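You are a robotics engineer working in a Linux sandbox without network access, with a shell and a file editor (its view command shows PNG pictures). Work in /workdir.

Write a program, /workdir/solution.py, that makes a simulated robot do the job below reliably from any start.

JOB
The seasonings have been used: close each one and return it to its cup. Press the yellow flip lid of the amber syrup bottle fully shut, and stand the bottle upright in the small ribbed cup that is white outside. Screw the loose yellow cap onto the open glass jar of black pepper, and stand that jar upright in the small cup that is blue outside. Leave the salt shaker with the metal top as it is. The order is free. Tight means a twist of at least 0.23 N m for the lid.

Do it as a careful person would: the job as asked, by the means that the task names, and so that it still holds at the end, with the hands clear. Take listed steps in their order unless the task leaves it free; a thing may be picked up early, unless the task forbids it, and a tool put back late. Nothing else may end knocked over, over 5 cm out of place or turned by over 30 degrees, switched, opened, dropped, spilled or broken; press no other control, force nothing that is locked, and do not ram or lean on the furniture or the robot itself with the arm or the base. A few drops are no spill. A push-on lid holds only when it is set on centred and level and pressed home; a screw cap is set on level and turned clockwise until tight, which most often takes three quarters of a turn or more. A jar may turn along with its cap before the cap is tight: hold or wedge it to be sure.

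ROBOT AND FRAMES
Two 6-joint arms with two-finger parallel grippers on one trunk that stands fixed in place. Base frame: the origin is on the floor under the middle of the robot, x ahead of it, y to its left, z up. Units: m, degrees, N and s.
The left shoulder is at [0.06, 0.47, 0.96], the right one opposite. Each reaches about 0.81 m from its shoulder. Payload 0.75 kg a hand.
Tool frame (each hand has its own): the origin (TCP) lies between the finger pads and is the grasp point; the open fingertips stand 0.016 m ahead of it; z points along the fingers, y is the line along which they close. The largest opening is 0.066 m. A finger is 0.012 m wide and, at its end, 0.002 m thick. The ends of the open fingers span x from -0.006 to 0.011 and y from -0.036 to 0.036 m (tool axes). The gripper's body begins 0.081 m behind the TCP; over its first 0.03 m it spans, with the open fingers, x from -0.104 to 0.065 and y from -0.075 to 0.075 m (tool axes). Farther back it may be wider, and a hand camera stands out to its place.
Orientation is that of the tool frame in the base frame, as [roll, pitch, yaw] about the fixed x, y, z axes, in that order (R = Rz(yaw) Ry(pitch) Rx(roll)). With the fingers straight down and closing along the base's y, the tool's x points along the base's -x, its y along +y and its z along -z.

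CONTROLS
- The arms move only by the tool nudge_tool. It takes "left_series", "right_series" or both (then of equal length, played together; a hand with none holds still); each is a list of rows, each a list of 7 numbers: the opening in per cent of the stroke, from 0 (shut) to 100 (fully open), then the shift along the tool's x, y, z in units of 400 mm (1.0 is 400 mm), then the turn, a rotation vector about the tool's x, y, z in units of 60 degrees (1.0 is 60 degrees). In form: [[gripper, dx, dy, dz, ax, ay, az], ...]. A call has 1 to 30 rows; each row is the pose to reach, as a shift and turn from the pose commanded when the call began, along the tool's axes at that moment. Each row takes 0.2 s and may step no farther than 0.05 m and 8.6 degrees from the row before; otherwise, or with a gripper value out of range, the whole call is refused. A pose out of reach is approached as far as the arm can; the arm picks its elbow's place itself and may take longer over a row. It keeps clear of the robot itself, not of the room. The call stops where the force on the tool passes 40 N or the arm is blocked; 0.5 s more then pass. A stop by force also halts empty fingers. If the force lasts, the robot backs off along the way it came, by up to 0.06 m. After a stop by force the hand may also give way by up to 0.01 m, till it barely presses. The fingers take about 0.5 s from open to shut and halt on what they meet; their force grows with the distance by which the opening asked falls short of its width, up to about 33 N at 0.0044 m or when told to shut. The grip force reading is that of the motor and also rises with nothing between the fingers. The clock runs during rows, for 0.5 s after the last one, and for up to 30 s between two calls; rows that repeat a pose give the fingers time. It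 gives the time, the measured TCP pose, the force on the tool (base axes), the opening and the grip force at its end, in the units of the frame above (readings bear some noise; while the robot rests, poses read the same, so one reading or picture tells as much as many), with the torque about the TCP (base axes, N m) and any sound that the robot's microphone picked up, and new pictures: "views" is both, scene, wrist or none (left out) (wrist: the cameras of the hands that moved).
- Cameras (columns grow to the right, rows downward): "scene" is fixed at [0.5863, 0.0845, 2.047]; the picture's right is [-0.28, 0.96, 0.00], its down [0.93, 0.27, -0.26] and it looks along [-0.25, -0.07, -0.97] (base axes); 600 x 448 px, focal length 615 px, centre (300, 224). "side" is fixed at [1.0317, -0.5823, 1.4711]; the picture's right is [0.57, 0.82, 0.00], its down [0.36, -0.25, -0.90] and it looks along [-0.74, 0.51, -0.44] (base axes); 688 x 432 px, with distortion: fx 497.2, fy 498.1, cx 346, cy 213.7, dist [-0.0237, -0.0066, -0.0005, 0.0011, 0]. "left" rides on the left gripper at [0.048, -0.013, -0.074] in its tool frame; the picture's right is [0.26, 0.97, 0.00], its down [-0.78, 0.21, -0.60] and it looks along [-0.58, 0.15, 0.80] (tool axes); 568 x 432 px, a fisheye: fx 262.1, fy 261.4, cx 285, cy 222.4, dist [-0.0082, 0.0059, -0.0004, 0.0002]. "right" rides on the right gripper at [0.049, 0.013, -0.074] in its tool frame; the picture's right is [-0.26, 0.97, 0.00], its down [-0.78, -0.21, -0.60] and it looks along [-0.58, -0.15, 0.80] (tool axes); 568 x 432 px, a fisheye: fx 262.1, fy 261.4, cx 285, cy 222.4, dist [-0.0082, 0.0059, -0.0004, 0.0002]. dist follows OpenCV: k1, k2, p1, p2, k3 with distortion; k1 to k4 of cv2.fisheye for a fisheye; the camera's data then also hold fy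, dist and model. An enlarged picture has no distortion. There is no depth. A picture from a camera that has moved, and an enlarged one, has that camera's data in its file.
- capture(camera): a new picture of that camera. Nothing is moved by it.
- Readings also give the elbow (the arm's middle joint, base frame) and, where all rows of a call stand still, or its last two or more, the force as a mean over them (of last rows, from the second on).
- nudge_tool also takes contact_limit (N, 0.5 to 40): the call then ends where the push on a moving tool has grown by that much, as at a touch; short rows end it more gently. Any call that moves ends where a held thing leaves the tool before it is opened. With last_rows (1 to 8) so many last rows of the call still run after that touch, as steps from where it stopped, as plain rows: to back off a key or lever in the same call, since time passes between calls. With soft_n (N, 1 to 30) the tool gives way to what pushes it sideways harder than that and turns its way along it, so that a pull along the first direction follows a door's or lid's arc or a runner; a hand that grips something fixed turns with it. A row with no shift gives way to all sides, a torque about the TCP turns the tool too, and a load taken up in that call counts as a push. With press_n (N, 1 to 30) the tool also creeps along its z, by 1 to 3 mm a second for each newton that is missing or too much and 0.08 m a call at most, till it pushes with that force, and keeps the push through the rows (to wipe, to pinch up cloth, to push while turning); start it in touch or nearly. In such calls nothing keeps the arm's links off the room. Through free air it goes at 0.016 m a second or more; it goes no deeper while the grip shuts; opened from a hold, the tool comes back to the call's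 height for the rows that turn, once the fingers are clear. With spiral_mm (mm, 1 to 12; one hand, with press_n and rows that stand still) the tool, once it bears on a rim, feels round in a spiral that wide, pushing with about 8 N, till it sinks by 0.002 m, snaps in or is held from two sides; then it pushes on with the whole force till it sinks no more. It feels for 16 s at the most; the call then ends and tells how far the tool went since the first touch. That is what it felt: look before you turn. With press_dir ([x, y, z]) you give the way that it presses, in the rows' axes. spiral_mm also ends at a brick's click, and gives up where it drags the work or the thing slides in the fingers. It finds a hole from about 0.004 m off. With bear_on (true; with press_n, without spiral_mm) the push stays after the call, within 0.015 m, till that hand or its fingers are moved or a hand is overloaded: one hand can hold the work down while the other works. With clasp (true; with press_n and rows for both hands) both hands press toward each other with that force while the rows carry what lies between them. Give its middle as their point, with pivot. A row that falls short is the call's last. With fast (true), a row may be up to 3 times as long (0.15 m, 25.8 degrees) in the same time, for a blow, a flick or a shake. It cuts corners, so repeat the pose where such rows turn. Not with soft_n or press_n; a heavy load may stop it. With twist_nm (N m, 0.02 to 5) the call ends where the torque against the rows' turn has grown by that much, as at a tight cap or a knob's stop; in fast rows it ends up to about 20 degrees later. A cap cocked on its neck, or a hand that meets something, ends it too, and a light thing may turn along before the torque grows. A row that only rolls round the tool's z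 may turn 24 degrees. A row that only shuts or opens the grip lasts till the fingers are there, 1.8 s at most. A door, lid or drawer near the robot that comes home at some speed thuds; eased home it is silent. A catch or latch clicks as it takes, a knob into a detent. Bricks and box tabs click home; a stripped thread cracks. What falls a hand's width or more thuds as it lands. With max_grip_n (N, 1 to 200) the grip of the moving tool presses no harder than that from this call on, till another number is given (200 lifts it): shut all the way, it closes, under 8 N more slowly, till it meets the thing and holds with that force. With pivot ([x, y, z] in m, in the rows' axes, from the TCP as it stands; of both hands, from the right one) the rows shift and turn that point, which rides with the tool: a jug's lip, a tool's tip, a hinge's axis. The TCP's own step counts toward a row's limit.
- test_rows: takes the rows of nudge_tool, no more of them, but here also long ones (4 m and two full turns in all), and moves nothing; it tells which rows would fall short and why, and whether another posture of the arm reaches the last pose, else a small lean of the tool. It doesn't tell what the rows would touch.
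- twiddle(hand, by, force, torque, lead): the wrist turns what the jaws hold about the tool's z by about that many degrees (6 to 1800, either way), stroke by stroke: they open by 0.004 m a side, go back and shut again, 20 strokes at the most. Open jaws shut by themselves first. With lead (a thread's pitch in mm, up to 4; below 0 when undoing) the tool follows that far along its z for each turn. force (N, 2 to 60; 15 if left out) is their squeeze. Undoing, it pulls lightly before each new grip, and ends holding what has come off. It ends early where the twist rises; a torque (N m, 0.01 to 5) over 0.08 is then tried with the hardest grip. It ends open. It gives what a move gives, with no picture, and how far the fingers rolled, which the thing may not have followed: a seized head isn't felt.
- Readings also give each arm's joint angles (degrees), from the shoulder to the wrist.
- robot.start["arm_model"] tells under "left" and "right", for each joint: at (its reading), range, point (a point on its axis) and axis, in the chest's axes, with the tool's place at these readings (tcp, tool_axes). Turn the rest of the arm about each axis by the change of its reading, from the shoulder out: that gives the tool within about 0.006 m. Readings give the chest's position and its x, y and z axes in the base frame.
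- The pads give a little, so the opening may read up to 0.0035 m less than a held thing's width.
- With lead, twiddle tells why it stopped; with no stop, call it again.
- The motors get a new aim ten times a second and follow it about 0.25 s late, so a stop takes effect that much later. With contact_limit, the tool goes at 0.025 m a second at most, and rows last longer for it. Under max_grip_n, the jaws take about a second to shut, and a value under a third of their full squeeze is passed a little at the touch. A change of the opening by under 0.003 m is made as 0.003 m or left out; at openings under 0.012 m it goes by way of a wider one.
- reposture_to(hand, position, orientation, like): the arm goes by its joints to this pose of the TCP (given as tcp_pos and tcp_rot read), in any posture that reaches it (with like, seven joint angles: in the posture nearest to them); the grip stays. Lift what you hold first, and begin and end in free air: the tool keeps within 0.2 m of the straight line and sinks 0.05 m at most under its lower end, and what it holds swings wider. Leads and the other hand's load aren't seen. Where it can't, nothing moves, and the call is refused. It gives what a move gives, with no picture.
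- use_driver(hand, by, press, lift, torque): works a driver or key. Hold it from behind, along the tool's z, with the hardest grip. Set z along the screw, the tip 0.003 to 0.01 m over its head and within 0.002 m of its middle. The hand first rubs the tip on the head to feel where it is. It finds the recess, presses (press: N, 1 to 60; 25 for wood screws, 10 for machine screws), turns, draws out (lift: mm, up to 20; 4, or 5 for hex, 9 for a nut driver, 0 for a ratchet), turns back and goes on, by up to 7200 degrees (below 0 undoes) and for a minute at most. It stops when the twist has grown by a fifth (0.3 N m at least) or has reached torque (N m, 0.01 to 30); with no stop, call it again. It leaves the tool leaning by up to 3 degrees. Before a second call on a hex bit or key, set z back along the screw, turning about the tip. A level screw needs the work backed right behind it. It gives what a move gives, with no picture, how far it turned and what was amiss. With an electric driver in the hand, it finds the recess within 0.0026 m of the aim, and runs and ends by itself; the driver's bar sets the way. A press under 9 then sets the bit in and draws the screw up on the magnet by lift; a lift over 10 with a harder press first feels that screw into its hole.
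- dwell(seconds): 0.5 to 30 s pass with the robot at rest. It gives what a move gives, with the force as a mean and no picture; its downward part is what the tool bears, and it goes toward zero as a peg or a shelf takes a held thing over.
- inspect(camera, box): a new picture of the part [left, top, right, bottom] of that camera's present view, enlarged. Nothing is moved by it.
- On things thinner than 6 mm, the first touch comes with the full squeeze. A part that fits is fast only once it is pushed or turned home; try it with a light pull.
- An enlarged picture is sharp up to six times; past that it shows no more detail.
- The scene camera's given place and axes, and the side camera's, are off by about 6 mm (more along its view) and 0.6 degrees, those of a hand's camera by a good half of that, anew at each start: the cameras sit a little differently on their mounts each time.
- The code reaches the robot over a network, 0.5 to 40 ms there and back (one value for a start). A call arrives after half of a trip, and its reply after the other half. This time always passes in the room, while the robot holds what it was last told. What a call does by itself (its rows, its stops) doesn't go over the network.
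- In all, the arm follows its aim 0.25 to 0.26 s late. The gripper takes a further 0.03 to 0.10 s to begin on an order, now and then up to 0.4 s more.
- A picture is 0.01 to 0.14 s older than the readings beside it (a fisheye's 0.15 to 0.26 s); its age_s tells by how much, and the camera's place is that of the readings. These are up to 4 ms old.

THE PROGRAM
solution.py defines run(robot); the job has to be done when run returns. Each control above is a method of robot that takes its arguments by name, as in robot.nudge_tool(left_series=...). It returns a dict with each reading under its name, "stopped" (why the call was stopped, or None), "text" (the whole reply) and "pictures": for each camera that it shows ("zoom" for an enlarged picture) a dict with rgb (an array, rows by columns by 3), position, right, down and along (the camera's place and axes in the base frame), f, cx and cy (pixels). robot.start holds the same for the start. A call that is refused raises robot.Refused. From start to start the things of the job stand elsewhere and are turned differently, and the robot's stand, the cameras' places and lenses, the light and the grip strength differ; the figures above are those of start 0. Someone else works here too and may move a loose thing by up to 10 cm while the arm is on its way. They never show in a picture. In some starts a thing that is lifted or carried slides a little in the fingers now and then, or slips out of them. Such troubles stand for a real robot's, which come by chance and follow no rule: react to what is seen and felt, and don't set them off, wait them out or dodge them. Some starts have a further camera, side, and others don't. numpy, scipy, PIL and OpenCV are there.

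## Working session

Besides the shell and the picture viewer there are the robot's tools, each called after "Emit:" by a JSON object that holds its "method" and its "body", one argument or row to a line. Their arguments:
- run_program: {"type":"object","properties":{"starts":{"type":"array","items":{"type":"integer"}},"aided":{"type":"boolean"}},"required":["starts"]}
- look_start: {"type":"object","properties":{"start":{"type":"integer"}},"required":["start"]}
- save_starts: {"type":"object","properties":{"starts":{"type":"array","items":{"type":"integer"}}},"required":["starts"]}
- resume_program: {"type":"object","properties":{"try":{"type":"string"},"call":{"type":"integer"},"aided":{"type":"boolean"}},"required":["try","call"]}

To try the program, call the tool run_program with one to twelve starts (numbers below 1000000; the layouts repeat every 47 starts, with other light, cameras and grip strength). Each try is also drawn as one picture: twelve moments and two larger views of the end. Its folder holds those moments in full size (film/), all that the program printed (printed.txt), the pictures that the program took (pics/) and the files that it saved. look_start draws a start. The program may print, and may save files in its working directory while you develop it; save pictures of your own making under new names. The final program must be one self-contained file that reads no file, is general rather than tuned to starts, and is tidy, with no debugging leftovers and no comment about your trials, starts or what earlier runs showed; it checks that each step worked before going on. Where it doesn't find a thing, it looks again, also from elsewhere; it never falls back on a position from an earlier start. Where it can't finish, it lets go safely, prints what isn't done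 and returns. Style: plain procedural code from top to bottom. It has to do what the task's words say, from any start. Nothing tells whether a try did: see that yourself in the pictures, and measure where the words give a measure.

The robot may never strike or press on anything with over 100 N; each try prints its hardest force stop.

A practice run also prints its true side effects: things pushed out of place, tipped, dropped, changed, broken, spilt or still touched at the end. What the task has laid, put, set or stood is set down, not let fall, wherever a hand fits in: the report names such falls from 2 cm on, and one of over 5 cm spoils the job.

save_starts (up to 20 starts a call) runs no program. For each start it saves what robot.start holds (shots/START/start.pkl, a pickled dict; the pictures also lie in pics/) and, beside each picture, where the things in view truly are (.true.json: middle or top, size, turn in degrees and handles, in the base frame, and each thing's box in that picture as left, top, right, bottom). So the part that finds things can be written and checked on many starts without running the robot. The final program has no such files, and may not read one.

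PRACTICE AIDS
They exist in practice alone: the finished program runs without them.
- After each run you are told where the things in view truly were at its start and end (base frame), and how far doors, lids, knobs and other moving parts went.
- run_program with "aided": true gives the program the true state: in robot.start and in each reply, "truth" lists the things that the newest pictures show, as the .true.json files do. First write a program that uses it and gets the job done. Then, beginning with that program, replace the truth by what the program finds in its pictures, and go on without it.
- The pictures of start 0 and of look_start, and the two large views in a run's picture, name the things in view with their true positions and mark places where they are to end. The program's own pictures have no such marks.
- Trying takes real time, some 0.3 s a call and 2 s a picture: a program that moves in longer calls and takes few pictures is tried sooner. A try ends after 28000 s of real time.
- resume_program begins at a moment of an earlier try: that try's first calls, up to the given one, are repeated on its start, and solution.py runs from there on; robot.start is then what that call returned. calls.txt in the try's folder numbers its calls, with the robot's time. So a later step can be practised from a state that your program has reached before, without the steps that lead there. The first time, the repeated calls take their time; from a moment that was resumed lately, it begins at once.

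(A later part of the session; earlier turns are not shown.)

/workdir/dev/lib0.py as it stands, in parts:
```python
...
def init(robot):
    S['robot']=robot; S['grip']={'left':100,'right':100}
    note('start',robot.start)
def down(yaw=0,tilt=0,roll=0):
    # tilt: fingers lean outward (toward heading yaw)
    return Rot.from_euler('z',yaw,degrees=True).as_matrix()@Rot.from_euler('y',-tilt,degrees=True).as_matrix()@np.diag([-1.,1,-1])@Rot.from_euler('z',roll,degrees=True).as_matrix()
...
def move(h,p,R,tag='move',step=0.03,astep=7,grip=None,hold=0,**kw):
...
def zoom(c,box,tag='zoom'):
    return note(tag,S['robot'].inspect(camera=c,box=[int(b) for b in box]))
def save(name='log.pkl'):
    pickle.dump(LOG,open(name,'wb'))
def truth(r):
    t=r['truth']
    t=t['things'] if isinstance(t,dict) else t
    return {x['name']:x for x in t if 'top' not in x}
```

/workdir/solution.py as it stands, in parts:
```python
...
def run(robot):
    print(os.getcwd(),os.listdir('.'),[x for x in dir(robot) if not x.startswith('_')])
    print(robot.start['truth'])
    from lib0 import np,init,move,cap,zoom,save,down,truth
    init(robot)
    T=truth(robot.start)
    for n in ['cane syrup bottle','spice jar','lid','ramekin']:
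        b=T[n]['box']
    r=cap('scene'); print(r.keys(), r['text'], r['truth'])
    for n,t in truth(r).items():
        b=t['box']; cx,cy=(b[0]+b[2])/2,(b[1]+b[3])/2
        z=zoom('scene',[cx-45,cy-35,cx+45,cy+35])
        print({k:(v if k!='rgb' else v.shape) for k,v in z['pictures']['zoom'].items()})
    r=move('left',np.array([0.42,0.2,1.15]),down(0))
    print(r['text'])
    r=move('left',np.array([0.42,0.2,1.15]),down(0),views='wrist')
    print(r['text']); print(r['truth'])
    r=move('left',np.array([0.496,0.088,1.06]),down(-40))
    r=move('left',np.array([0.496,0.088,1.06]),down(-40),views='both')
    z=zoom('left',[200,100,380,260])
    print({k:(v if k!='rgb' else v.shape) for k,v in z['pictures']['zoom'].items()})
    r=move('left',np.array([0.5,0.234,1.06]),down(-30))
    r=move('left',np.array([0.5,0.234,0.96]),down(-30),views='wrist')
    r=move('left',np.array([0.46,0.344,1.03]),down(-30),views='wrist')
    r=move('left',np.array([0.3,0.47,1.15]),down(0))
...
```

Emit:
{"method": "run_program", "body": {
  "starts": [0],
  "aided": true
}}

```text
start 0: the program crashed; ended at 0 s after 0 calls; force stops 0; side effects: none; picture: runs/004_start0/film.png
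truly, at the start (base frame, m): cane syrup bottle flip lid middle [0.46, -0.044, 1.102], turned to 80.0 degrees (shut 0.0, open 150.0); cane syrup bottle middle [0.477, -0.052, 0.998], turned 65.0 degrees; fat dish top [0.543, -0.241, 0.923], turned -4.0 degrees; spice jar middle [0.496, 0.088, 0.965], turned -179.0 degrees; ramekin top [0.46, 0.344, 0.923], turned -90.0 degrees; ramekin middle [0.46, 0.344, 0.938], turned -90.0 degrees; salt shaker middle [0.5, -0.356, 0.959], turned -90.0 degrees; lid middle [0.5, 0.234, 0.924], turned -90.0 degrees; drippings dish middle [0.543, -0.241, 0.938], turned -4.0 degrees
truly, at the end (base frame, m): cane syrup bottle flip lid middle [0.46, -0.044, 1.102], turned to 80.0 degrees (shut 0.0, open 150.0); cane syrup bottle middle [0.477, -0.052, 0.998], turned 65.0 degrees; fat dish top [0.543, -0.241, 0.923], turned -4.0 degrees; spice jar middle [0.496, 0.088, 0.965], turned -179.0 degrees; ramekin top [0.46, 0.344, 0.923], turned -90.0 degrees; ramekin middle [0.46, 0.344, 0.938], turned -90.0 degrees; salt shaker middle [0.5, -0.356, 0.959], turned -90.0 degrees; lid middle [0.5, 0.234, 0.924], turned -90.0 degrees; drippings dish middle [0.543, -0.241, 0.938], turned -4.0 degrees
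truly, parts that move: cane syrup bottle flip lid turns from 0 (shut) to 150 (open) degrees: 80 at the start, 80 to 80 on the way, 80 at the end
/workdir/runs/004_start0 ['.link', 'solution.py', 'printed.txt', 'pics'] ['Refused', 'start']
[{'name': 'cane syrup bottle flip lid', 'centre': [0.46, -0.044, 1.102], 'handles': [[0.466, -0.047, 1.122]], 'moves': 'turns', 'axis': [-0.42, -0.91, 0.0], 'pivot': [0.46, -0.044, 1.082], 'now': 80.0, 'shut_open': [0.0, 150.0]}, {'name': 'cane syrup bottle', 'centre': [0.477, -0.052, 0.998], 'size': [0.072, 0.046, 0.166], 'yaw': 65.0, 'tilt': 0, 'foot_top_z': [0.915, 1.081]}, {'name': 'fat dish', 'top': [0.543, -0.241, 0.923], 'size': [0.058, 0.058], 'yaw': -4.0}, {'name': 'spice jar', 'centre': [0.496, 0.088, 0.965], 'size': [0.043, 0.043, 0.1], 'yaw': -179.0, 'tilt': 0, 'foot_top_z': [0.915, 1.015]}, {'name': 'ramekin', 'top': [0.46, 0.344, 0.923], 'size': [0.058, 0.058], 'yaw': -90.0}, {'name': 'ramekin', 'centre': [0.46, 0.344, 0.938], 'size': [0.09, 0.088, 0.046], 'yaw': -90.0, 'tilt': 0, 'foot_top_z': [0.915, 0.961]}, {'name': 'salt shaker', 'centre': [0.5, -0.356, 0.959], 'size': [0.042, 0.042, 0.088], 'yaw': -90.0, 'tilt': 0, 'foot_top_z': [0.915, 1.003]}, {'name': 'lid', 'centre': [0.5, 0.234, 0.924], 'size': [0.039, 0.039, 0.018], 'yaw': -90.0, 'tilt': 0, 'foot_top_z': [0.915, 0.933]}, {'name': 'drippings dish', 'centre': [0.543, -0.241, 0.938], 'size': [0.09, 0.088, 0.046], 'yaw': -4.0, 'tilt': 0, 'foot_top_z': [0.915, 0.961]}]
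Traceback (most recent call last):
  File "solution.py", line 10, in run
    b=T[n]['box']
      ~~~~^^^^^^^
KeyError: 'box'
```

```bash
cd /workdir; cat >> dev/lib0.py <<'E'
def project(p,X):
    X=np.atleast_2d(X)-p['position']
    c=np.stack([X@p['right'],X@p['down'],X@p['along']],-1)
    fy=p.get('fy',p['f']); k=p.get('dist')
    if p.get('model')=='fisheye':
        r=np.hypot(c[:,0],c[:,1])+1e-12; th=np.arctan2(r,c[:,2]); t2=th*th
        s=th*(1+t2*(k[0]+t2*(k[1]+t2*(k[2]+t2*k[3]))))/r
        x,y=c[:,0]*s,c[:,1]*s
    else:
        x,y=c[:,0]/c[:,2],c[:,1]/c[:,2]
        if k is not None:
            r2=x*x+y*y; g=1+r2*(k[0]+r2*(k[1]+r2*k[4]))
            x,y=x*g+2*k[2]*x*y+k[3]*(r2+2*x*x),y*g+k[2]*(r2+2*y*y)+2*k[3]*x*y
    return np.stack([p['cx']+p['f']*x,p['cy']+fy*y],-1)
E
python3 - <<'E'
s=open('/workdir/solution.py').read()
s=s.replace("""    for n in ['cane syrup bottle','spice jar','lid','ramekin']:
        b=T[n]['box']
""","").replace("b=t['box']; cx,cy=(b[0]+b[2])/2,(b[1]+b[3])/2","cx,cy=project(r['pictures']['scene'],t['centre'])[0]").replace("save,down,truth","save,down,truth,project").replace("    print(robot.start['truth'])\n","").replace(", r['truth'])",")").replace("; print(r['truth'])","")
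open('/workdir/solution.py','w').write(s)
E
```

```text
(no output)
```

Emit:
{"method": "run_program", "body": {
  "starts": [0],
  "aided": true
}}

```text
start 0: the program ran to its end; ended at 19 s after 21 calls; force stops 0; side effects: none; picture: runs/005_start0/film.png
truly, at the start (base frame, m): cane syrup bottle flip lid middle [0.46, -0.044, 1.102], turned to 80.0 degrees (shut 0.0, open 150.0); cane syrup bottle middle [0.477, -0.052, 0.998], turned 65.0 degrees; fat dish top [0.543, -0.241, 0.923], turned -4.0 degrees; spice jar middle [0.496, 0.088, 0.965], turned -179.0 degrees; ramekin top [0.46, 0.344, 0.923], turned -90.0 degrees; ramekin middle [0.46, 0.344, 0.938], turned -90.0 degrees; salt shaker middle [0.5, -0.356, 0.959], turned -90.0 degrees; lid middle [0.5, 0.234, 0.924], turned -90.0 degrees; drippings dish middle [0.543, -0.241, 0.938], turned -4.0 degrees
truly, at the end (base frame, m): cane syrup bottle flip lid middle [0.46, -0.044, 1.102], turned to 80.0 degrees (shut 0.0, open 150.0); cane syrup bottle middle [0.477, -0.052, 0.998], turned 65.0 degrees; fat dish top [0.543, -0.241, 0.923], turned -4.0 degrees; spice jar middle [0.496, 0.088, 0.965], turned -179.0 degrees; ramekin top [0.46, 0.344, 0.923], turned -90.0 degrees; drippings dish middle [0.543, -0.241, 0.938], turned -4.0 degrees; salt shaker middle [0.5, -0.356, 0.959], turned -90.0 degrees; ramekin middle [0.46, 0.344, 0.938], turned -90.0 degrees; lid middle [0.5, 0.234, 0.924], turned -90.0 degrees; sealed bacon pack middle [0.897, -0.058, 0.981]
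truly, parts that move: cane syrup bottle flip lid turns from 0 (shut) to 150 (open) degrees: 80 at the start, 80 to 80 on the way, 80 at the end
9.9]
left_ft_force: [-10.6, 9.0, -8.9]
left_moment: [0.0, -0.21, 0.0]
left_gripper_width: 0.066
left_finger_force: 0.0
left_joint angles: [37.0, 28.5, 0.0, 30.8, -0.3, 121.0, 36.9]
left_elbow: [0.2162, 0.3521, 1.1952]
right_tcp_pos: [0.3003, -0.471, 1.1585]
right_tcp_rot: [-180.0, -0.4, 179.9]
right_ft_force: [-0.4, 1.5, -1.3]
right_moment: [-0.07, -0.3, -0.04]
right_gripper_width: 0.066
right_finger_force: 0.0
right_joint angles: [-0.2, -19.2, 0.0, 90.7, 0.0, 109.0, -0.2]
right_elbow: [0.0169, -0.4698, 1.263]
left joints allow a turn about the tool's z of: [210.0, -130.0]
chest position: [0.0, -0.0, 0.96]
chest axes: [[1.0, 0.0, 0.0], [0.0, 1.0, 0.0], [0.0, 0.0, 1.0]]
move left t 4.4 err [-57.2  81.8  65.5] [-0.1 -0.  29.6] F [-8.0, 7.5, -4.5] M [-0.07, -0.28, 0.09] w 0.066 J [38.4, 40.0, 0.0, 14.7, 0.1, 125.3, 28.0] None
move left t 5.1 err [-56.5  79.6  65. ] [-0.6 -0.3 28.3] F [-2.1, 2.1, 3.5] M [0.19, 0.26, 0.01] w 0.066 J [38.5, 39.9, 0.0, 15.0, 0.2, 124.6, 26.8] None
{'position': array([0.3893, 0.1656, 1.1982]), 'right': array([-0.0519,  0.9986, -0.007 ]), 'down': array([0.798 , 0.0457, 0.601 ]), 'along': array([ 0.6004,  0.0257, -0.7993]), 'f': 729.7, 'cx': 266.5, 'cy': 422.9, 'age_s': 0.218, 'rgb': (568, 568, 3)}
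move left t 6.7 err [  3.1  -5.4 -17.1] [ 0.9  1.7 -0.4] F [24.9, -13.8, 10.2] M [0.09, 0.33, -0.01] w 0.066 J [28.6, 34.6, 0.0, 42.0, 0.0, 105.3, -1.9] None
move left t 7.8 err [ 1.  -0.1 -3.2] [ 0.2  0.6 -0.1] F [21.2, -12.9, 1.7] M [0.17, 0.14, -0.04] w 0.066 J [28.1, 30.6, 0.0, 65.4, 0.1, 84.7, -2.0] None
move left t 9.3 err [0.9 0.1 1.7] [-0.4 -0.9  0.1] F [17.4, -5.9, 3.7] M [-0.03, -0.33, 0.04] w 0.066 J [17.4, 11.3, 0.0, 80.9, 0.1, 86.9, -12.6] None
move left t 11.4 err [-2.8  3.6  0.8] [-0.8 -0.3 -0.5] F [6.5, -0.5, -0.4] M [0.11, -0.24, 0.07] w 0.066 J [-1.5, -20.7, 0.0, 93.5, 0.8, 107.0, -1.8] None
move right t 14.1 err [ -64.2 -148.3   -2.2] [  0.2  -0.6 -16.2] F [-7.3, -6.3, -5.7] M [0.3, -0.19, 0.07] w 0.066 J [37.5, 29.4, 0.0, 24.8, -0.3, 125.3, 8.5] None
move right t 14.9 err [ -63.1 -146.4   -4.5] [  0.1  -0.4 -15.9] F [-6.8, -4.8, -4.0] M [0.05, 0.11, 0.02] w 0.066 J [37.6, 30.0, 0.0, 24.3, -0.3, 125.5, 8.3] None
move right t 16.8 err [  1.2   2.8 -15.1] [-1.8  1.3  0.2] F [10.9, 10.7, 4.1] M [-0.19, 0.05, -0.05] w 0.066 J [45.2, 0.8, 0.0, 94.5, -0.3, 42.0, -0.1] None
move right t 18.9 err [-4.6  3.2  9.3] [ 1.7 -1.   0.6] F [-12.4, -5.3, -4.8] M [0.2, -0.14, 0.03] w 0.066 J [25.5, 46.5, 0.0, 16.6, 1.2, 115.3, 0.3] None
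```

```bash
cd /workdir/runs/005_start0; cat printed.txt | cut -c1-400 | head -60; ls pics; cat calls.txt | cut -c1-200
```

```text
/workdir/runs/005_start0 ['.link', 'solution.py', 'printed.txt', 'pics'] ['Refused', 'start']
dict_keys(['stopped', 'text', 'taken', 'truth', 'pictures']) taken
{'position': array([0.5863, 0.0845, 2.047 ]), 'right': array([-0.2822,  0.9594,  0.    ]), 'down': array([ 0.9264,  0.2725, -0.2598]), 'along': array([-0.2492, -0.0733, -0.9657]), 'f': 3938.8, 'cx': 664.8, 'cy': -160.0, 'age_s': 0.06, 'rgb': (448, 600, 3)}
{'position': array([0.5863, 0.0845, 2.047 ]), 'right': array([-0.2822,  0.9594,  0.    ]), 'down': array([ 0.9264,  0.2725, -0.2598]), 'along': array([-0.2492, -0.0733, -0.9657]), 'f': 3938.8, 'cx': 677.6, 'cy': -275.2, 'age_s': 0.07, 'rgb': (448, 600, 3)}
{'position': array([0.5863, 0.0845, 2.047 ]), 'right': array([-0.2822,  0.9594,  0.    ]), 'down': array([ 0.9264,  0.2725, -0.2598]), 'along': array([-0.2492, -0.0733, -0.9657]), 'f': 3938.8, 'cx': 197.6, 'cy': -505.6, 'age_s': 0.09, 'rgb': (448, 600, 3)}
{'position': array([0.5863, 0.0845, 2.047 ]), 'right': array([-0.2822,  0.9594,  0.    ]), 'down': array([ 0.9264,  0.2725, -0.2598]), 'along': array([-0.2492, -0.0733, -0.9657]), 'f': 3938.8, 'cx': -730.4, 'cy': -652.8, 'age_s': 0.09, 'rgb': (448, 600, 3)}
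{'position': array([0.5863, 0.0845, 2.047 ]), 'right': array([-0.2822,  0.9594,  0.    ]), 'down': array([ 0.9264,  0.2725, -0.2598]), 'along': array([-0.2492, -0.0733, -0.9657]), 'f': 3938.8, 'cx': 1720.8, 'cy': -70.4, 'age_s': 0.1, 'rgb': (448, 600, 3)}
{'position': array([0.5863, 0.0845, 2.047 ]), 'right': array([-0.2822,  0.9594,  0.    ]), 'down': array([ 0.9264,  0.2725, -0.2598]), 'along': array([-0.2492, -0.0733, -0.9657]), 'f': 3938.8, 'cx': -301.6, 'cy': -678.4, 'age_s': 0.053, 'rgb': (448, 600, 3)}
{'position': array([0.5863, 0.0845, 2.047 ]), 'right': array([-0.2822,  0.9594,  0.    ]), 'down': array([ 0.9264,  0.2725, -0.2598]), 'along': array([-0.2492, -0.0733, -0.9657]), 'f': 3938.8, 'cx': 1375.2, 'cy': -339.2, 'age_s': 0.063, 'rgb': (448, 600, 3)}
move left t 2.8 err [ 1.9  1.9 -0.9] [ 0.6  0.1 -0. ] F [-17.9, 14.5, -15.7] M [-0.11, -0.17, -0.04] w 0.066 J [36.7, 28.0, 0.0, 31.6, -0.4, 120.9, 36.4] None
time: 2.8
left_tcp_pos: [0.4219, 0.2019, 1.1491]
left_tcp_rot: [179.4, -0.1, 180.0]
left_ft_force: [-17.9, 14.5, -15.7]
left_moment: [-0.11, -0.17, -0.04]
left_gripper_width: 0.066
left_finger_force: 0.1
left_joint angles: [36.7, 28.0, 0.0, 31.6, -0.4, 120.9, 36.4]
left_elbow: [0.215, 0.3542, 1.1969]
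right_tcp_pos: [0.3003, -0.471, 1.1585]
right_tcp_rot: [-180.0, -0.4, 179.9]
right_ft_force: [-0.5, 1.4, -2.7]
right_moment: [-0.08, -0.27, -0.06]
right_gripper_width: 0.066
right_finger_force: 0.0
right_joint angles: [-0.2, -19.2, 0.0, 90.7, 0.0, 109.0, -0.2]
right_elbow: [0.0169, -0.4698, 1.263]
left joints allow a turn about the tool's z of: [210.0, -130.0]
chest position: [0.0, -0.0, 0.96]
chest axes: [[1.0, 0.0, 0.0], [0.0, 1.0, 0.0], [0.0, 0.0, 1.0]]
move left t 3.5 err [ 1.9 -1.5 -1.3] [0.4 0.  0.1] F [-10.6, 9.0, -8.9] M [0.0, -0.21, 0.0] w 0.066 J [37.0, 28.5, 0.0, 30.8, -0.3, 121.0, 36.9] None
time: 3.5
left_tcp_pos: [0.4219, 0.1985, 1.1487]
left_tcp_rot: [179.6, 0.0, -179.9]
left_ft_force: [-10.6, 9.0, -8.9]
left_moment: [0.0, -0.21, 0.0]
left_gripper_width: 0.066
left_finger_force: 0.0
left_joint angles: [37.0, 28.5, 0.0, 30.8, -0.3, 121.0, 36.9]
left_elbow: [0.2162, 0.3521, 1.1952]
right_tcp_pos: [0.3003, -0.471, 1.1585]
right_tcp_rot: [-180.0, -0.4, 179.9]
right_ft_force: [-0.4, 1.5, -1.3]
right_moment: [-0.07, -0.3, -0.04]
right_gripper_width: 0.066
right_finger_force: 0.0
right_joint angles: [-0.2, -19.2, 0.0, 90.7, 0.0, 109.0, -0.2]
right_elbow: [0.0169, -0.4698, 1.263]
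left joints allow a turn about the tool's z of: [210.0, -130.0]
chest position: [0.0, -0.0, 0.96]
chest axes: [[1.0, 0.0, 0.0], [0.0, 1.0, 0.0], [0.0, 0.0, 1.0]]
move left t 4.4 err [-57.2  81.8  65.5] [-0.1 -0.  29.6] F [-8.0, 7.5, -4.5] M [-0.07, -0.28, 0.09] w 0.066 J [38.4, 40.0, 0.0, 14.7, 0.1, 125.3, 28.0] None
move left t 5.1 err [-56.5  79.6  65. ] [-0.6 -0.3 28.3] F [-2.1, 2.1, 3.5] M [0.19, 0.26, 0.01] w 0.066 J [38.5, 39.9, 0.0, 15.0, 0.2, 124.6, 26.8] None
{'position': array([0.3893, 0.1656, 1.1982]), 'right': array([-0.0519,  0.9986, -0.007 ]), 'down': array([0.798 , 0.0457, 0.601 ]), 'along': array([ 0.6004,  0.0257, -0.7993]), 'f': 729.7, 'cx': 266.5, 'cy': 422.9, 'age_s': 0.218, 'rgb': (568, 568, 3)}
move left t 6.7 err [  3.1  -5.4 -17.1] [ 0.9  1.7 -0.4] F [24.9, -13.8, 10.2] M [0.09, 0.33, -0.01] w 0.066 J [28.6, 34.6, 0.0, 42.0, 0.0, 105.3, -1.9] None
move left t 7.8 err [ 1.  -0.1 -3.2] [ 0.2  0.6 -0.1] F [21.2, -12.9, 1.7] M [0.17, 0.14, -0.04] w 0.066 J [28.1, 30.6, 0.0, 65.4, 0.1, 84.7, -2.0] None
move left t 9.3 err [0.9 0.1 1.7] [-0.4 -0.9  0.1] F [17.4, -5.9, 3.7] M [-0.03, -0.33, 0.04] w 0.066 J [17.4, 11.3, 0.0, 80.9, 0.1, 86.9, -12.6] None
move left t 11.4 err [-2.8  3.6  0.8] [-0.8 -0.3 -0.5] F [6.5, -0.5, -0.4] M [0.11, -0.24, 0.07] w 0.066 J [-1.5, -20.7, 0.0, 93.5, 0.8, 107.0, -1.8] None
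move right t 14.1 err [ -64.2 -148.3   -2.2] [  0.2  -0.6 -16.2] F [-7.3, -6.3, -5.7] M [0.3, -0.19, 0.07] w 0.066 J [37.5, 29.4, 0.0, 24.8, -0.3, 125.3, 8.5] None
move right t 14.9 err [ -63.1 -146.4   -4.5] [  0.1  -0.4 -15.9] F [-6.8, -4.8, -4.0] M [0.05, 0.11, 0.02] w 0.066 J [37.6, 30.0, 0.0, 24.3, -0.3, 125.5, 8.3] None
000_left.json
000_left.png
000_right.json
000_right.png
000_scene.json
000_scene.png
000_side.json
000_side.png
001_scene.json
001_scene.png
002_zoom.json
002_zoom.png
003_zoom.json
003_zoom.png
004_zoom.json
004_zoom.png
005_zoom.json
005_zoom.png
006_zoom.json
006_zoom.png
007_zoom.json
007_zoom.png
008_zoom.json
008_zoom.png
010_left.json
010_left.png
012_left.json
012_left.png
012_scene.json
012_scene.png
013_zoom.json
013_zoom.png
015_left.json
015_left.png
016_left.json
016_left.png
020_right.json
020_right.png
021_right.json
021_right.png
023_right.json
023_right.png
1 0.2 s capture
2 0.2 s inspect
3 0.2 s inspect
4 0.2 s inspect
5 0.2 s inspect
6 0.2 s inspect
7 0.3 s inspect
8 0.3 s inspect
9 2.8 s nudge_tool
10 3.5 s nudge_tool
11 4.4 s nudge_tool
12 5.1 s nudge_tool
13 5.1 s inspect
14 6.7 s nudge_tool
15 7.8 s nudge_tool
16 9.3 s nudge_tool
17 11.4 s nudge_tool
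18 14.1 s nudge_tool
19 14.9 s nudge_tool
20 16.8 s nudge_tool
21 18.9 s nudge_tool
```

```bash
cd /workdir; cat > dev/mo.py <<'E'
import sys,cv2,numpy as np
# usage: mo.py out cols width files...
out,cols,w=sys.argv[1],int(sys.argv[2]),int(sys.argv[3])
ims=[]
for f in sys.argv[4:]:
    im=cv2.imread(f); h=int(w*0.76)
    s=min(w/im.shape[1],h/im.shape[0]); im=cv2.resize(im,None,fx=s,fy=s,interpolation=cv2.INTER_AREA if s<1 else cv2.INTER_CUBIC)
    c=np.zeros((h,w,3),np.uint8); c[:im.shape[0],:im.shape[1]]=im[:h,:w]
    cv2.putText(c,'/'.join(f.split('/')[-3:]).replace('/pics','').replace('.png','')[-30:],(3,14),0,0.45,(0,255,0),1)
    ims.append(c)
while len(ims)%cols: ims.append(np.zeros_like(ims[0]))
cv2.imwrite(out,np.vstack([np.hstack(ims[i:i+cols]) for i in range(0,len(ims),cols)]))
E
P=runs/005_start0/pics; python3 dev/mo.py dev/a.png 3 560 $P/003_zoom.png $P/004_zoom.png $P/005_zoom.png $P/006_zoom.png $P/007_zoom.png $P/008_zoom.png; python3 dev/mo.py dev/b.png 3 568 $P/010_left.png $P/012_left.png $P/015_left.png $P/016_left.png $P/020_right.png $P/021_right.png
```

```text
(no output)
```

View /workdir/dev/a.png

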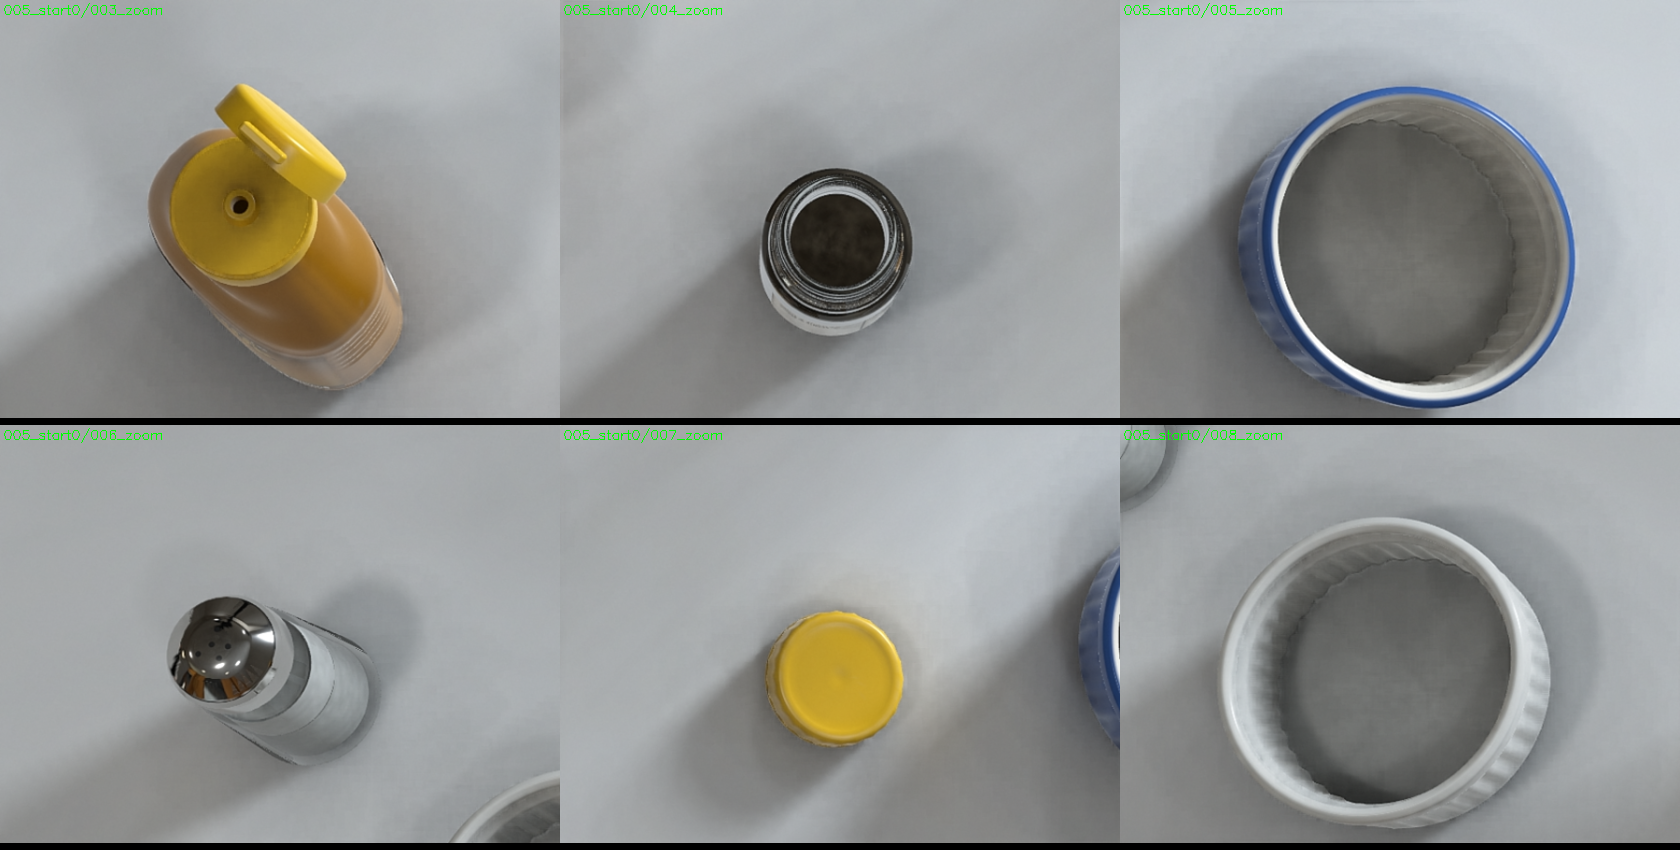

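View /workdir/dev/b.png

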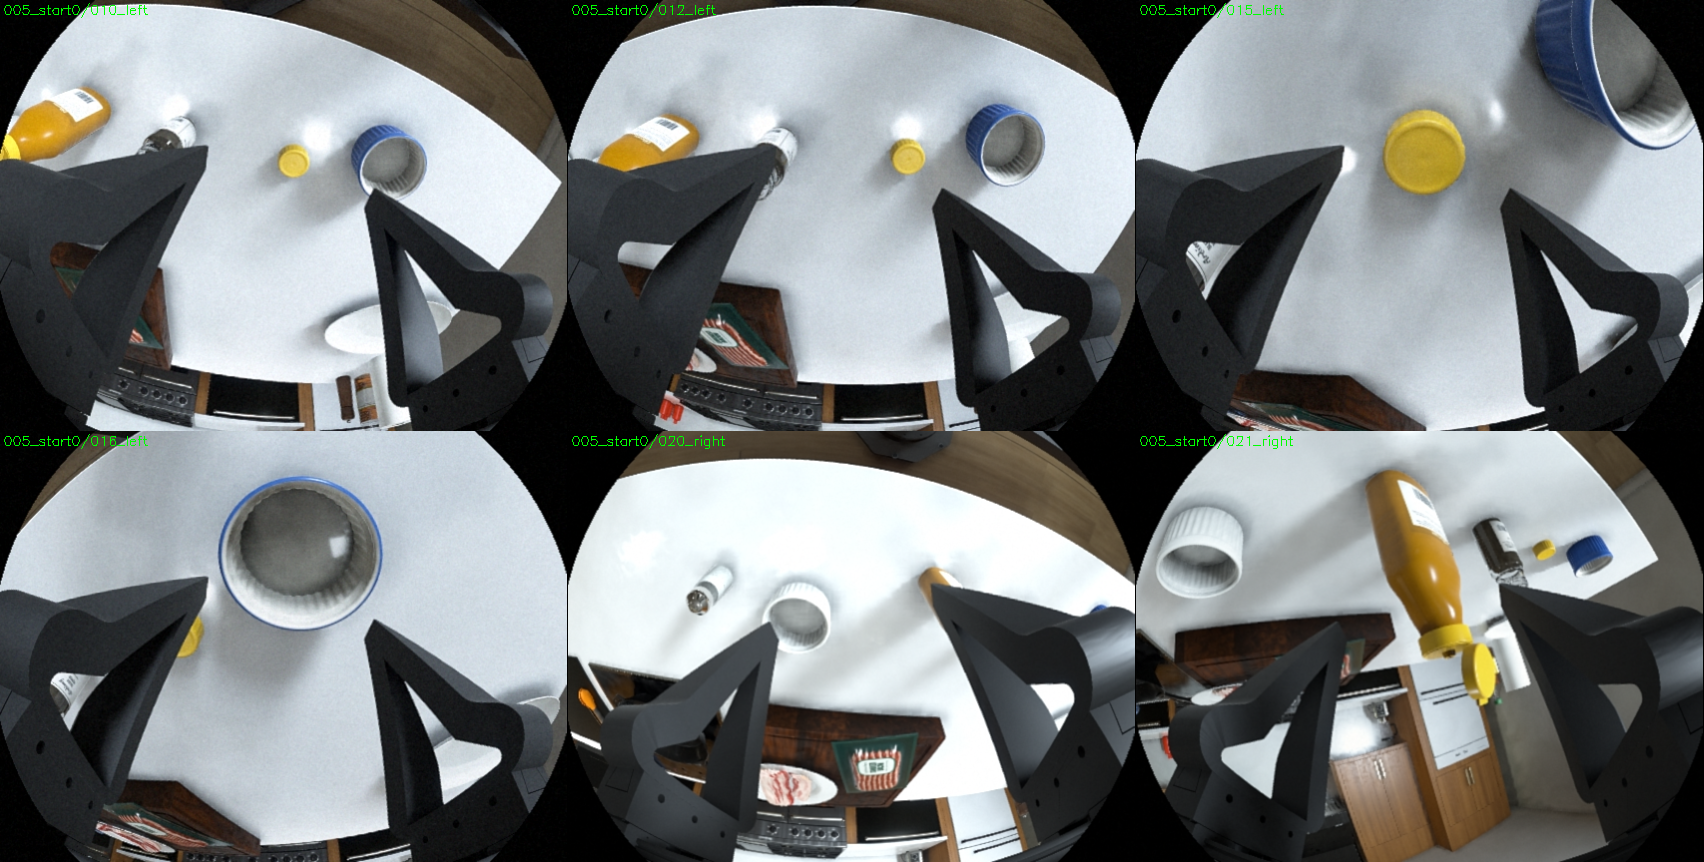

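```bash
cd /workdir; cat > solution.py <<'E'
import sys,os
sys.path.insert(0,'/workdir/dev')
def run(robot):
    from lib0 import np,init,move,cap,zoom,save,down,truth,project
    init(robot)
    T=truth(robot.start)
    r=cap('side')
    for n,t in truth(r).items():
        if 'size' not in t: continue
        cx,cy=project(r['pictures']['side'],t['centre'])[0]
        s=70 if 'syrup' in n else 45
        try: z=zoom('side',[cx-s,cy-s,cx+s,cy+s],n)
        except robot.Refused as e: print(e)
    for h,sg in (('left',1),('right',-1)):
        def go(x,y,z,tilt,roll=0,dy=0):
            yaw=np.degrees(np.arctan2(sg*y-sg*0.47,x-0.06))
            p=np.array([x,sg*y,z]); R=down(yaw+sg*dy,tilt,sg*roll)
            move(h,p,R); move(h,p,R,views='wrist',tag='view',hold=2)
        go(0.42,0.30,1.13,0)
        go(0.42,0.22,1.10,0)
        go(0.42,0.22,1.10,0,60)
        go(0.42,0.22,1.10,0,120)
        go(0.42,0.22,1.10,0,0)
        go(0.42,0.22,1.10,0,-60)
        go(0.42,0.22,1.10,0,-120)
        go(0.42,0.22,1.10,0,0)
        go(0.42,0.22,1.04,0,0)
        go(0.36,0.30,1.04,0,0)
        go(0.50,0.30,1.06,0,0)
        go(0.45,0.15,1.15,30,0)
        go(0.45,0.15,1.08,45,0)
        go(0.40,0.15,1.10,70,0)
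        go(0.36,0.08,1.10,90,0)
        go(0.33,0.02,1.05,90,0)
        go(0.33,0.02,1.15,60,0)
        go(0.33,0.15,1.15,60,0,20)
        go(0.30,0.47,1.15,0,0)
    save()
E
```

```text
(no output)
```

Emit:
{"method": "run_program", "body": {
  "starts": [0,5,37],
  "aided": true
}}

```text
start 0: the program ran to its end; ended at 117 s after 83 calls; force stops 0; side effects: none; picture: runs/006_start0/film.png
truly, at the start (base frame, m): cane syrup bottle flip lid middle [0.46, -0.044, 1.102], turned to 80.0 degrees (shut 0.0, open 150.0); cane syrup bottle middle [0.477, -0.052, 0.998], turned 65.0 degrees; fat dish top [0.543, -0.241, 0.923], turned -4.0 degrees; spice jar middle [0.496, 0.088, 0.965], turned -179.0 degrees; ramekin top [0.46, 0.344, 0.923], turned -90.0 degrees; ramekin middle [0.46, 0.344, 0.938], turned -90.0 degrees; salt shaker middle [0.5, -0.356, 0.959], turned -90.0 degrees; lid middle [0.5, 0.234, 0.924], turned -90.0 degrees; drippings dish middle [0.543, -0.241, 0.938], turned -4.0 degrees
truly, at the end (base frame, m): cane syrup bottle flip lid middle [0.46, -0.044, 1.102], turned to 80.0 degrees (shut 0.0, open 150.0); cane syrup bottle middle [0.477, -0.052, 0.998], turned 65.0 degrees; fat dish top [0.543, -0.241, 0.923], turned -4.0 degrees; spice jar middle [0.496, 0.088, 0.965], turned -179.0 degrees; ramekin top [0.46, 0.344, 0.923], turned -90.0 degrees; ramekin middle [0.46, 0.344, 0.938], turned -90.0 degrees; salt shaker middle [0.5, -0.356, 0.959], turned -90.0 degrees; lid middle [0.5, 0.234, 0.924], turned -90.0 degrees; drippings dish middle [0.543, -0.241, 0.938], turned -4.0 degrees
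truly, parts that move: cane syrup bottle flip lid turns from 0 (shut) to 150 (open) degrees: 80 at the start, 80 to 80 on the way, 80 at the end
1] None
move right t 97.2 err [  3.9   1.9 -15.7] [-1.1  1.1 -0.4] F [16.4, 11.8, 10.0] M [-0.19, 0.31, -0.04] w 0.066 J [39.4, 12.3, 0.0, 64.3, -0.3, 75.0, 0.2] None
view right t 98.3 err [ 0.   0.3 -3.6] [-0.3  0.3 -0. ] F [0.5, 0.7, -7.9] M [0.2, -0.32, -0.04] w 0.066 J [39.5, 11.1, 0.0, 64.0, -0.2, 75.4, 0.1] None
move right t 99.4 err [-0.5  1.6  6.5] [ 0.2 -0.2  0.4] F [12.1, 9.9, 3.7] M [-0.12, 0.14, -0.01] w 0.066 J [39.4, 1.0, 0.0, 95.1, 0.4, 38.6, -0.5] None
view right t 100.5 err [-1.6 -0.2  0.7] [ 0.4 -0.2  0.1] F [11.8, 9.9, 4.7] M [-0.25, 0.34, 0.04] w 0.066 J [39.4, 0.8, 0.0, 96.6, 0.4, 37.3, -0.3] None
move right t 101.8 err [ 3.6 -0.8  3.2] [-0.1  0.  -0.5] F [10.8, 8.7, 2.2] M [-0.08, 0.23, -0.03] w 0.066 J [42.9, -11.9, 0.0, 120.2, -4.7, 1.8, 4.7] None
view right t 103.0 err [-0.6  0.5 -0.1] [ 0.1 -0.3  0.2] F [9.2, 9.6, 2.8] M [-0.36, 0.24, -0.02] w 0.066 J [43.4, -12.1, 0.0, 121.3, -5.3, 0.5, 5.1] None
move right t 104.3 err [-2.7 -3.2 11.2] [ 0.7 -0.8 -0.4] F [1.0, 0.8, 7.3] M [-0.18, 0.22, -0.08] w 0.066 J [52.8, -5.2, 0.0, 126.6, 1.4, -32.6, -1.5] None
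view right t 105.4 err [-2.4  2.4 -1.5] [-0.  -0.3  0.5] F [-3.0, 0.2, 5.2] M [-0.32, 0.32, -0.08] w 0.066 J [52.8, -3.3, 0.0, 126.6, -0.2, -33.4, -0.1] None
move right t 106.5 err [ 3.7 -4.5 -3.3] [-0.6  0.2 -0.3] F [-5.2, -9.6, 2.7] M [-0.32, 0.22, -0.1] w 0.066 J [58.3, 7.8, 0.0, 124.1, -0.6, -41.3, 0.3] None
view right t 107.6 err [-0.7  1.1 -0.8] [-0.2 -0.   0.1] F [-4.2, -9.4, 0.8] M [0.07, -0.02, -0.03] w 0.066 J [59.2, 8.1, 0.0, 123.5, 0.0, -41.3, -0.2] None
move right t 109.1 err [ -0.7   3.7 -12.4] [-0.3  0.7  0.2] F [0.4, -1.1, -6.9] M [0.16, -0.01, 0.01] w 0.066 J [59.3, -0.6, 0.0, 94.7, 0.4, 26.5, 0.0] None
view right t 110.2 err [-1.3  2.  -3.6] [-0.7  0.3  0.3] F [1.7, 1.4, -8.3] M [0.31, -0.16, 0.0] w 0.066 J [59.3, -1.0, 0.0, 93.4, 0.0, 28.3, -0.2] None
move right t 111.7 err [3.  0.  9.4] [ 1.3 -0.7 -0.1] F [8.0, 8.9, 4.8] M [0.25, -0.02, 0.2] w 0.066 J [62.4, -18.3, 0.0, 109.8, -45.4, 41.1, 55.1] None
view right t 112.8 err [ 0.3 -2.1  0.5] [-0.1 -0.1 -0.1] F [6.2, 10.5, 3.3] M [0.0, -0.1, -0.02] w 0.066 J [62.7, -18.4, 0.0, 110.9, -45.3, 41.7, 54.9] None
move right t 115.5 err [-5.9 -1.3  0. ] [ 1.4 -0.7  0.3] F [-7.6, 0.7, -10.2] M [0.14, -0.26, 0.0] w 0.066 J [-1.5, -21.5, 0.0, 94.3, 1.4, 106.6, -1.4] None
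view right t 116.6 err [-0.6 -2.7  0.3] [-0.1  0.2 -0.4] F [-8.4, -2.4, -9.9] M [0.13, -0.24, 0.08] w 0.066 J [-0.5, -20.0, 0.0, 93.1, -0.2, 107.2, -0.2] None

start 5: the program ran to its end; ended at 118 s after 83 calls; force stops 0; side effects: none; picture: runs/006_start5/film.png
truly, at the start (base frame, m): cane syrup bottle flip lid middle [0.447, -0.109, 1.102], turned to 80.0 degrees (shut 0.0, open 150.0); cane syrup bottle middle [0.465, -0.103, 0.998], turned 107.0 degrees; fat dish top [0.505, -0.226, 0.923], turned 139.0 degrees; spice jar middle [0.463, 0.041, 0.965], turned -68.0 degrees; ramekin top [0.584, 0.379, 0.923], turned -32.0 degrees; salt shaker middle [0.534, -0.35, 0.959], turned -90.0 degrees; ramekin middle [0.584, 0.379, 0.938], turned -32.0 degrees; drippings dish middle [0.505, -0.226, 0.938], turned 139.0 degrees; lid middle [0.534, 0.24, 0.924], turned -90.0 degrees
truly, at the end (base frame, m): cane syrup bottle flip lid middle [0.447, -0.109, 1.102], turned to 80.0 degrees (shut 0.0, open 150.0); cane syrup bottle middle [0.465, -0.103, 0.998], turned 107.0 degrees; fat dish top [0.505, -0.226, 0.923], turned 139.0 degrees; spice jar middle [0.463, 0.041, 0.965], turned -68.0 degrees; ramekin top [0.584, 0.379, 0.923], turned -32.0 degrees; salt shaker middle [0.534, -0.35, 0.959], turned -90.0 degrees; ramekin middle [0.584, 0.379, 0.938], turned -32.0 degrees; drippings dish middle [0.505, -0.226, 0.938], turned 139.0 degrees; lid middle [0.534, 0.24, 0.924], turned -90.0 degrees
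truly, parts that move: cane syrup bottle flip lid turns from 0 (shut) to 150 (open) degrees: 80 at the start, 80 to 80 on the way, 80 at the end
ight t 97.8 err [  4.1   3.3 -16. ] [-1.3  1.2 -0.3] F [15.5, 11.3, 8.7] M [-0.14, 0.31, 0.04] w 0.0659 J [39.5, 12.7, 0.0, 63.7, -0.5, 75.5, 0.3] None
view right t 98.9 err [-0.9  1.3  0.2] [-0.1 -0.2  0.1] F [13.0, 9.2, 6.0] M [-0.22, 0.39, 0.05] w 0.0659 J [39.7, 10.9, 0.0, 63.6, -0.4, 75.4, 0.1] None
move right t 100.0 err [-0.9  0.   3.3] [0.2 0.  0.3] F [12.5, 9.2, 3.6] M [-0.08, 0.2, 0.03] w 0.0659 J [39.3, 0.9, 0.0, 95.7, 0.4, 38.3, -0.4] None
view right t 101.1 err [-0.5  0.1  2.2] [ 0.5 -0.4  0.2] F [10.0, 8.9, 3.8] M [-0.32, 0.27, -0.02] w 0.0659 J [39.3, 0.8, 0.0, 96.3, 0.4, 37.3, -0.4] None
move right t 102.4 err [ 4.2 -1.5  0.9] [-0.2  0.2 -0.7] F [9.9, 8.7, 0.7] M [-0.22, 0.14, -0.05] w 0.0659 J [42.9, -11.7, 0.0, 120.3, -8.4, 1.8, 8.5] None
view right t 103.6 err [-1.1  1.3  0.1] [-0.4 -0.1  0.2] F [9.6, 9.9, 2.0] M [-0.25, 0.3, -0.09] w 0.0659 J [43.6, -12.1, 0.0, 120.9, -9.3, 1.4, 8.9] None
move right t 104.9 err [-2.8 -2.9 13.7] [ 1.2 -1.3 -0.6] F [1.0, 0.6, 7.2] M [-0.19, 0.17, -0.06] w 0.0659 J [52.9, -5.1, 0.0, 126.6, 1.8, -33.2, -1.9] None
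view right t 106.0 err [-3.4  3.2 -0.7] [ 0.4 -0.2  0.8] F [-2.0, -1.7, 5.1] M [-0.05, 0.1, -0.05] w 0.0659 J [52.8, -3.4, 0.0, 126.6, -0.6, -33.6, 0.5] None
move right t 107.2 err [ 0.3 -3.3 -5.1] [-0.8  0.7 -0.3] F [-4.7, -10.2, 2.7] M [-0.35, 0.25, 0.01] w 0.0659 J [58.9, 7.7, 0.0, 124.2, 0.3, -40.9, -0.1] None
view right t 108.3 err [ 0.1  0.8 -1. ] [-0.3 -0.3  0.4] F [-7.3, -8.8, 3.9] M [-0.25, 0.18, -0.09] w 0.0659 J [58.9, 8.1, 0.0, 123.5, -0.7, -41.4, 0.1] None
move right t 110.5 err [  2.3   1.2 -10.5] [-0.5  0.3 -0.4] F [-2.7, -2.4, -8.7] M [0.28, -0.2, -0.03] w 0.0659 J [59.0, -0.7, 0.0, 94.5, -0.7, 26.9, 0.7] None
view right t 111.6 err [ 0.3  2.4 -5.2] [-0.6  0.6  0.2] F [1.0, 1.6, -7.3] M [0.34, -0.23, 0.02] w 0.0659 J [59.0, -0.7, 0.0, 93.3, 0.7, 28.3, -0.5] None
move right t 113.1 err [ 0.8 -0.8  9.5] [ 1.4 -0.5  0.4] F [7.1, 9.3, 4.1] M [0.25, -0.05, 0.24] w 0.0659 J [62.4, -18.9, 0.0, 110.2, -44.6, 40.8, 54.4] None
view right t 114.2 err [-1.7 -3.2  5.6] [ 0.3 -0.5 -0.3] F [5.3, 4.5, 4.6] M [0.25, -0.03, 0.32] w 0.0659 J [63.2, -19.0, 0.0, 110.8, -45.8, 42.2, 55.3] None
move right t 117.0 err [-2.4 -1.4 -4. ] [ 0.7 -0.4  0.2] F [-7.1, 1.6, -9.3] M [0.09, -0.3, -0.02] w 0.0659 J [-1.0, -20.9, 0.0, 94.6, 0.8, 106.0, -1.1] None
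view right t 118.1 err [ 0.6 -1.7 -0.1] [-0.  -0.   0.1] F [-8.7, -1.5, -9.6] M [0.08, -0.4, 0.05] w 0.0659 J [-0.4, -19.9, 0.0, 93.0, 0.0, 107.0, -0.6] None

start 37: the program ran to its end; ended at 119 s after 83 calls; force stops 0; side effects: none; picture: runs/006_start37/film.png
truly, at the start (base frame, m): cane syrup bottle flip lid middle [0.453, -0.062, 1.102], turned to 80.0 degrees (shut 0.0, open 150.0); cane syrup bottle middle [0.468, -0.073, 0.998], turned 53.0 degrees; fat dish top [0.516, -0.207, 0.923], turned 167.0 degrees; spice jar middle [0.451, 0.068, 0.965], turned 178.0 degrees; ramekin top [0.38, 0.391, 0.923], turned 142.0 degrees; ramekin middle [0.38, 0.391, 0.938], turned 142.0 degrees; salt shaker middle [0.45, -0.385, 0.959], turned -90.0 degrees; lid middle [0.45, 0.205, 0.924], turned -90.0 degrees; drippings dish middle [0.516, -0.207, 0.938], turned 167.0 degrees; disposer button middle [0.628, -0.642, 0.933], slid to -0.0 (shut 0.0, open 0.006)
truly, at the end (base frame, m): cane syrup bottle flip lid middle [0.453, -0.062, 1.102], turned to 80.0 degrees (shut 0.0, open 150.0); cane syrup bottle middle [0.468, -0.073, 0.998], turned 53.0 degrees; fat dish top [0.516, -0.207, 0.923], turned 167.0 degrees; spice jar middle [0.451, 0.068, 0.965], turned 178.0 degrees; ramekin top [0.38, 0.391, 0.923], turned 142.0 degrees; ramekin middle [0.38, 0.391, 0.938], turned 142.0 degrees; salt shaker middle [0.45, -0.385, 0.959], turned -90.0 degrees; lid middle [0.45, 0.205, 0.924], turned -90.0 degrees; drippings dish middle [0.516, -0.207, 0.938], turned 167.0 degrees; disposer button middle [0.628, -0.642, 0.933], slid to -0.0 (shut 0.0, open 0.006)
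truly, parts that move: cane syrup bottle flip lid turns from 0 (shut) to 150 (open) degrees: 80 at the start, 80 to 80 on the way, 80 at the end; disposer button slides from 0 (shut) to 6 (open) mm: -0 at the start, -0 to -0 on the way, -0 at the end
rr [  6.9   3.8 -15.8] [-1.7  1.1 -0.4] F [18.8, 14.7, 11.6] M [-0.13, 0.28, -0.01] w 0.0659 J [39.5, 13.2, 0.0, 62.9, -0.8, 75.8, 0.3] None
view right t 100.1 err [-1.7  0.6  1.3] [ 0.2 -0.4 -0. ] F [17.0, 14.1, 11.6] M [-0.34, 0.25, -0.04] w 0.0659 J [39.6, 10.5, 0.0, 64.1, -0.2, 75.0, 0.2] None
move right t 101.3 err [-1.1  1.6  1.2] [-0.1  0.3  0.3] F [11.5, 13.0, 5.2] M [-0.15, 0.07, -0.01] w 0.0659 J [39.5, 1.3, 0.0, 95.5, 0.3, 38.5, -0.3] None
view right t 102.4 err [-0.1 -0.5 -0.3] [0.1 0.1 0.3] F [14.1, 12.0, 4.3] M [-0.22, 0.2, 0.02] w 0.0659 J [39.1, 1.1, 0.0, 96.1, 0.8, 37.8, -0.9] None
move right t 103.7 err [ 2.9 -3.   1.7] [-0.2 -0.  -0.5] F [11.5, 11.2, 2.3] M [-0.22, 0.19, -0.03] w 0.0659 J [42.8, -12.2, 0.0, 120.7, -5.7, 1.6, 5.5] None
view right t 104.9 err [-1.   0.3  0.8] [ 0.1 -0.2  0. ] F [11.0, 9.9, 2.5] M [-0.22, 0.34, -0.03] w 0.0659 J [43.4, -12.2, 0.0, 121.1, -6.0, 1.0, 5.9] None
move right t 106.2 err [-2.3 -3.6 14.1] [ 0.9 -0.9 -0.2] F [2.4, 2.5, 7.5] M [-0.21, 0.22, -0.05] w 0.0659 J [52.6, -5.4, 0.0, 126.5, 0.8, -32.4, -0.9] None
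view right t 107.3 err [-2.1  2.2  1.1] [ 0.4 -0.5  0.6] F [-0.7, 2.0, 4.9] M [0.09, -0.01, -0.03] w 0.0659 J [52.7, -3.4, 0.0, 126.6, -0.5, -33.7, 0.2] None
move right t 108.5 err [ 0.1 -3.4 -7.4] [-1.   0.7 -0.3] F [-5.9, -11.9, 2.9] M [-0.29, 0.17, 0.09] w 0.0659 J [58.9, 8.0, 0.0, 124.4, 0.3, -41.2, -0.2] None
view right t 109.6 err [ 0.7  0.9 -1.6] [-0.3  0.1 -0. ] F [-5.1, -11.7, 1.1] M [-0.29, 0.15, 0.0] w 0.0659 J [59.1, 8.2, 0.0, 123.4, 0.1, -41.3, -0.2] None
move right t 111.2 err [ -1.2   3.  -13.2] [-0.4  0.   0.3] F [-2.4, -1.8, -9.0] M [0.1, -0.12, 0.02] w 0.0659 J [59.4, -0.8, 0.0, 95.1, -0.2, 26.1, 0.0] None
view right t 112.3 err [-0.1  2.1 -3.7] [-0.6  0.5  0.3] F [-0.6, 1.2, -10.1] M [0.22, -0.22, -0.02] w 0.0659 J [59.1, -0.8, 0.0, 93.1, 0.6, 28.6, -0.6] None
move right t 113.8 err [1.3 0.2 9. ] [ 1.3 -0.5 -0.2] F [8.5, 11.4, 5.3] M [0.23, -0.03, 0.26] w 0.0659 J [62.7, -18.4, 0.0, 109.9, -45.4, 41.5, 55.4] None
view right t 115.0 err [ 0.  -2.8  2. ] [ 0.2 -0.3 -0.4] F [8.3, 8.4, 6.0] M [0.1, 0.06, 0.12] w 0.0659 J [63.0, -18.6, 0.0, 111.0, -46.1, 41.9, 55.8] None
move right t 117.7 err [-3.1 -0.7 -0.3] [ 1.3 -0.3  0.3] F [-9.3, 1.4, -12.8] M [0.1, -0.3, -0.02] w 0.0659 J [-1.2, -20.8, 0.0, 93.8, 1.3, 106.8, -1.2] None
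view right t 118.8 err [ 0.5 -2.1  0. ] [-0.2  0.2  0.2] F [-10.1, -1.1, -11.7] M [0.08, -0.34, 0.03] w 0.0659 J [-0.4, -19.8, 0.0, 92.9, -0.2, 107.2, -0.7] None
```

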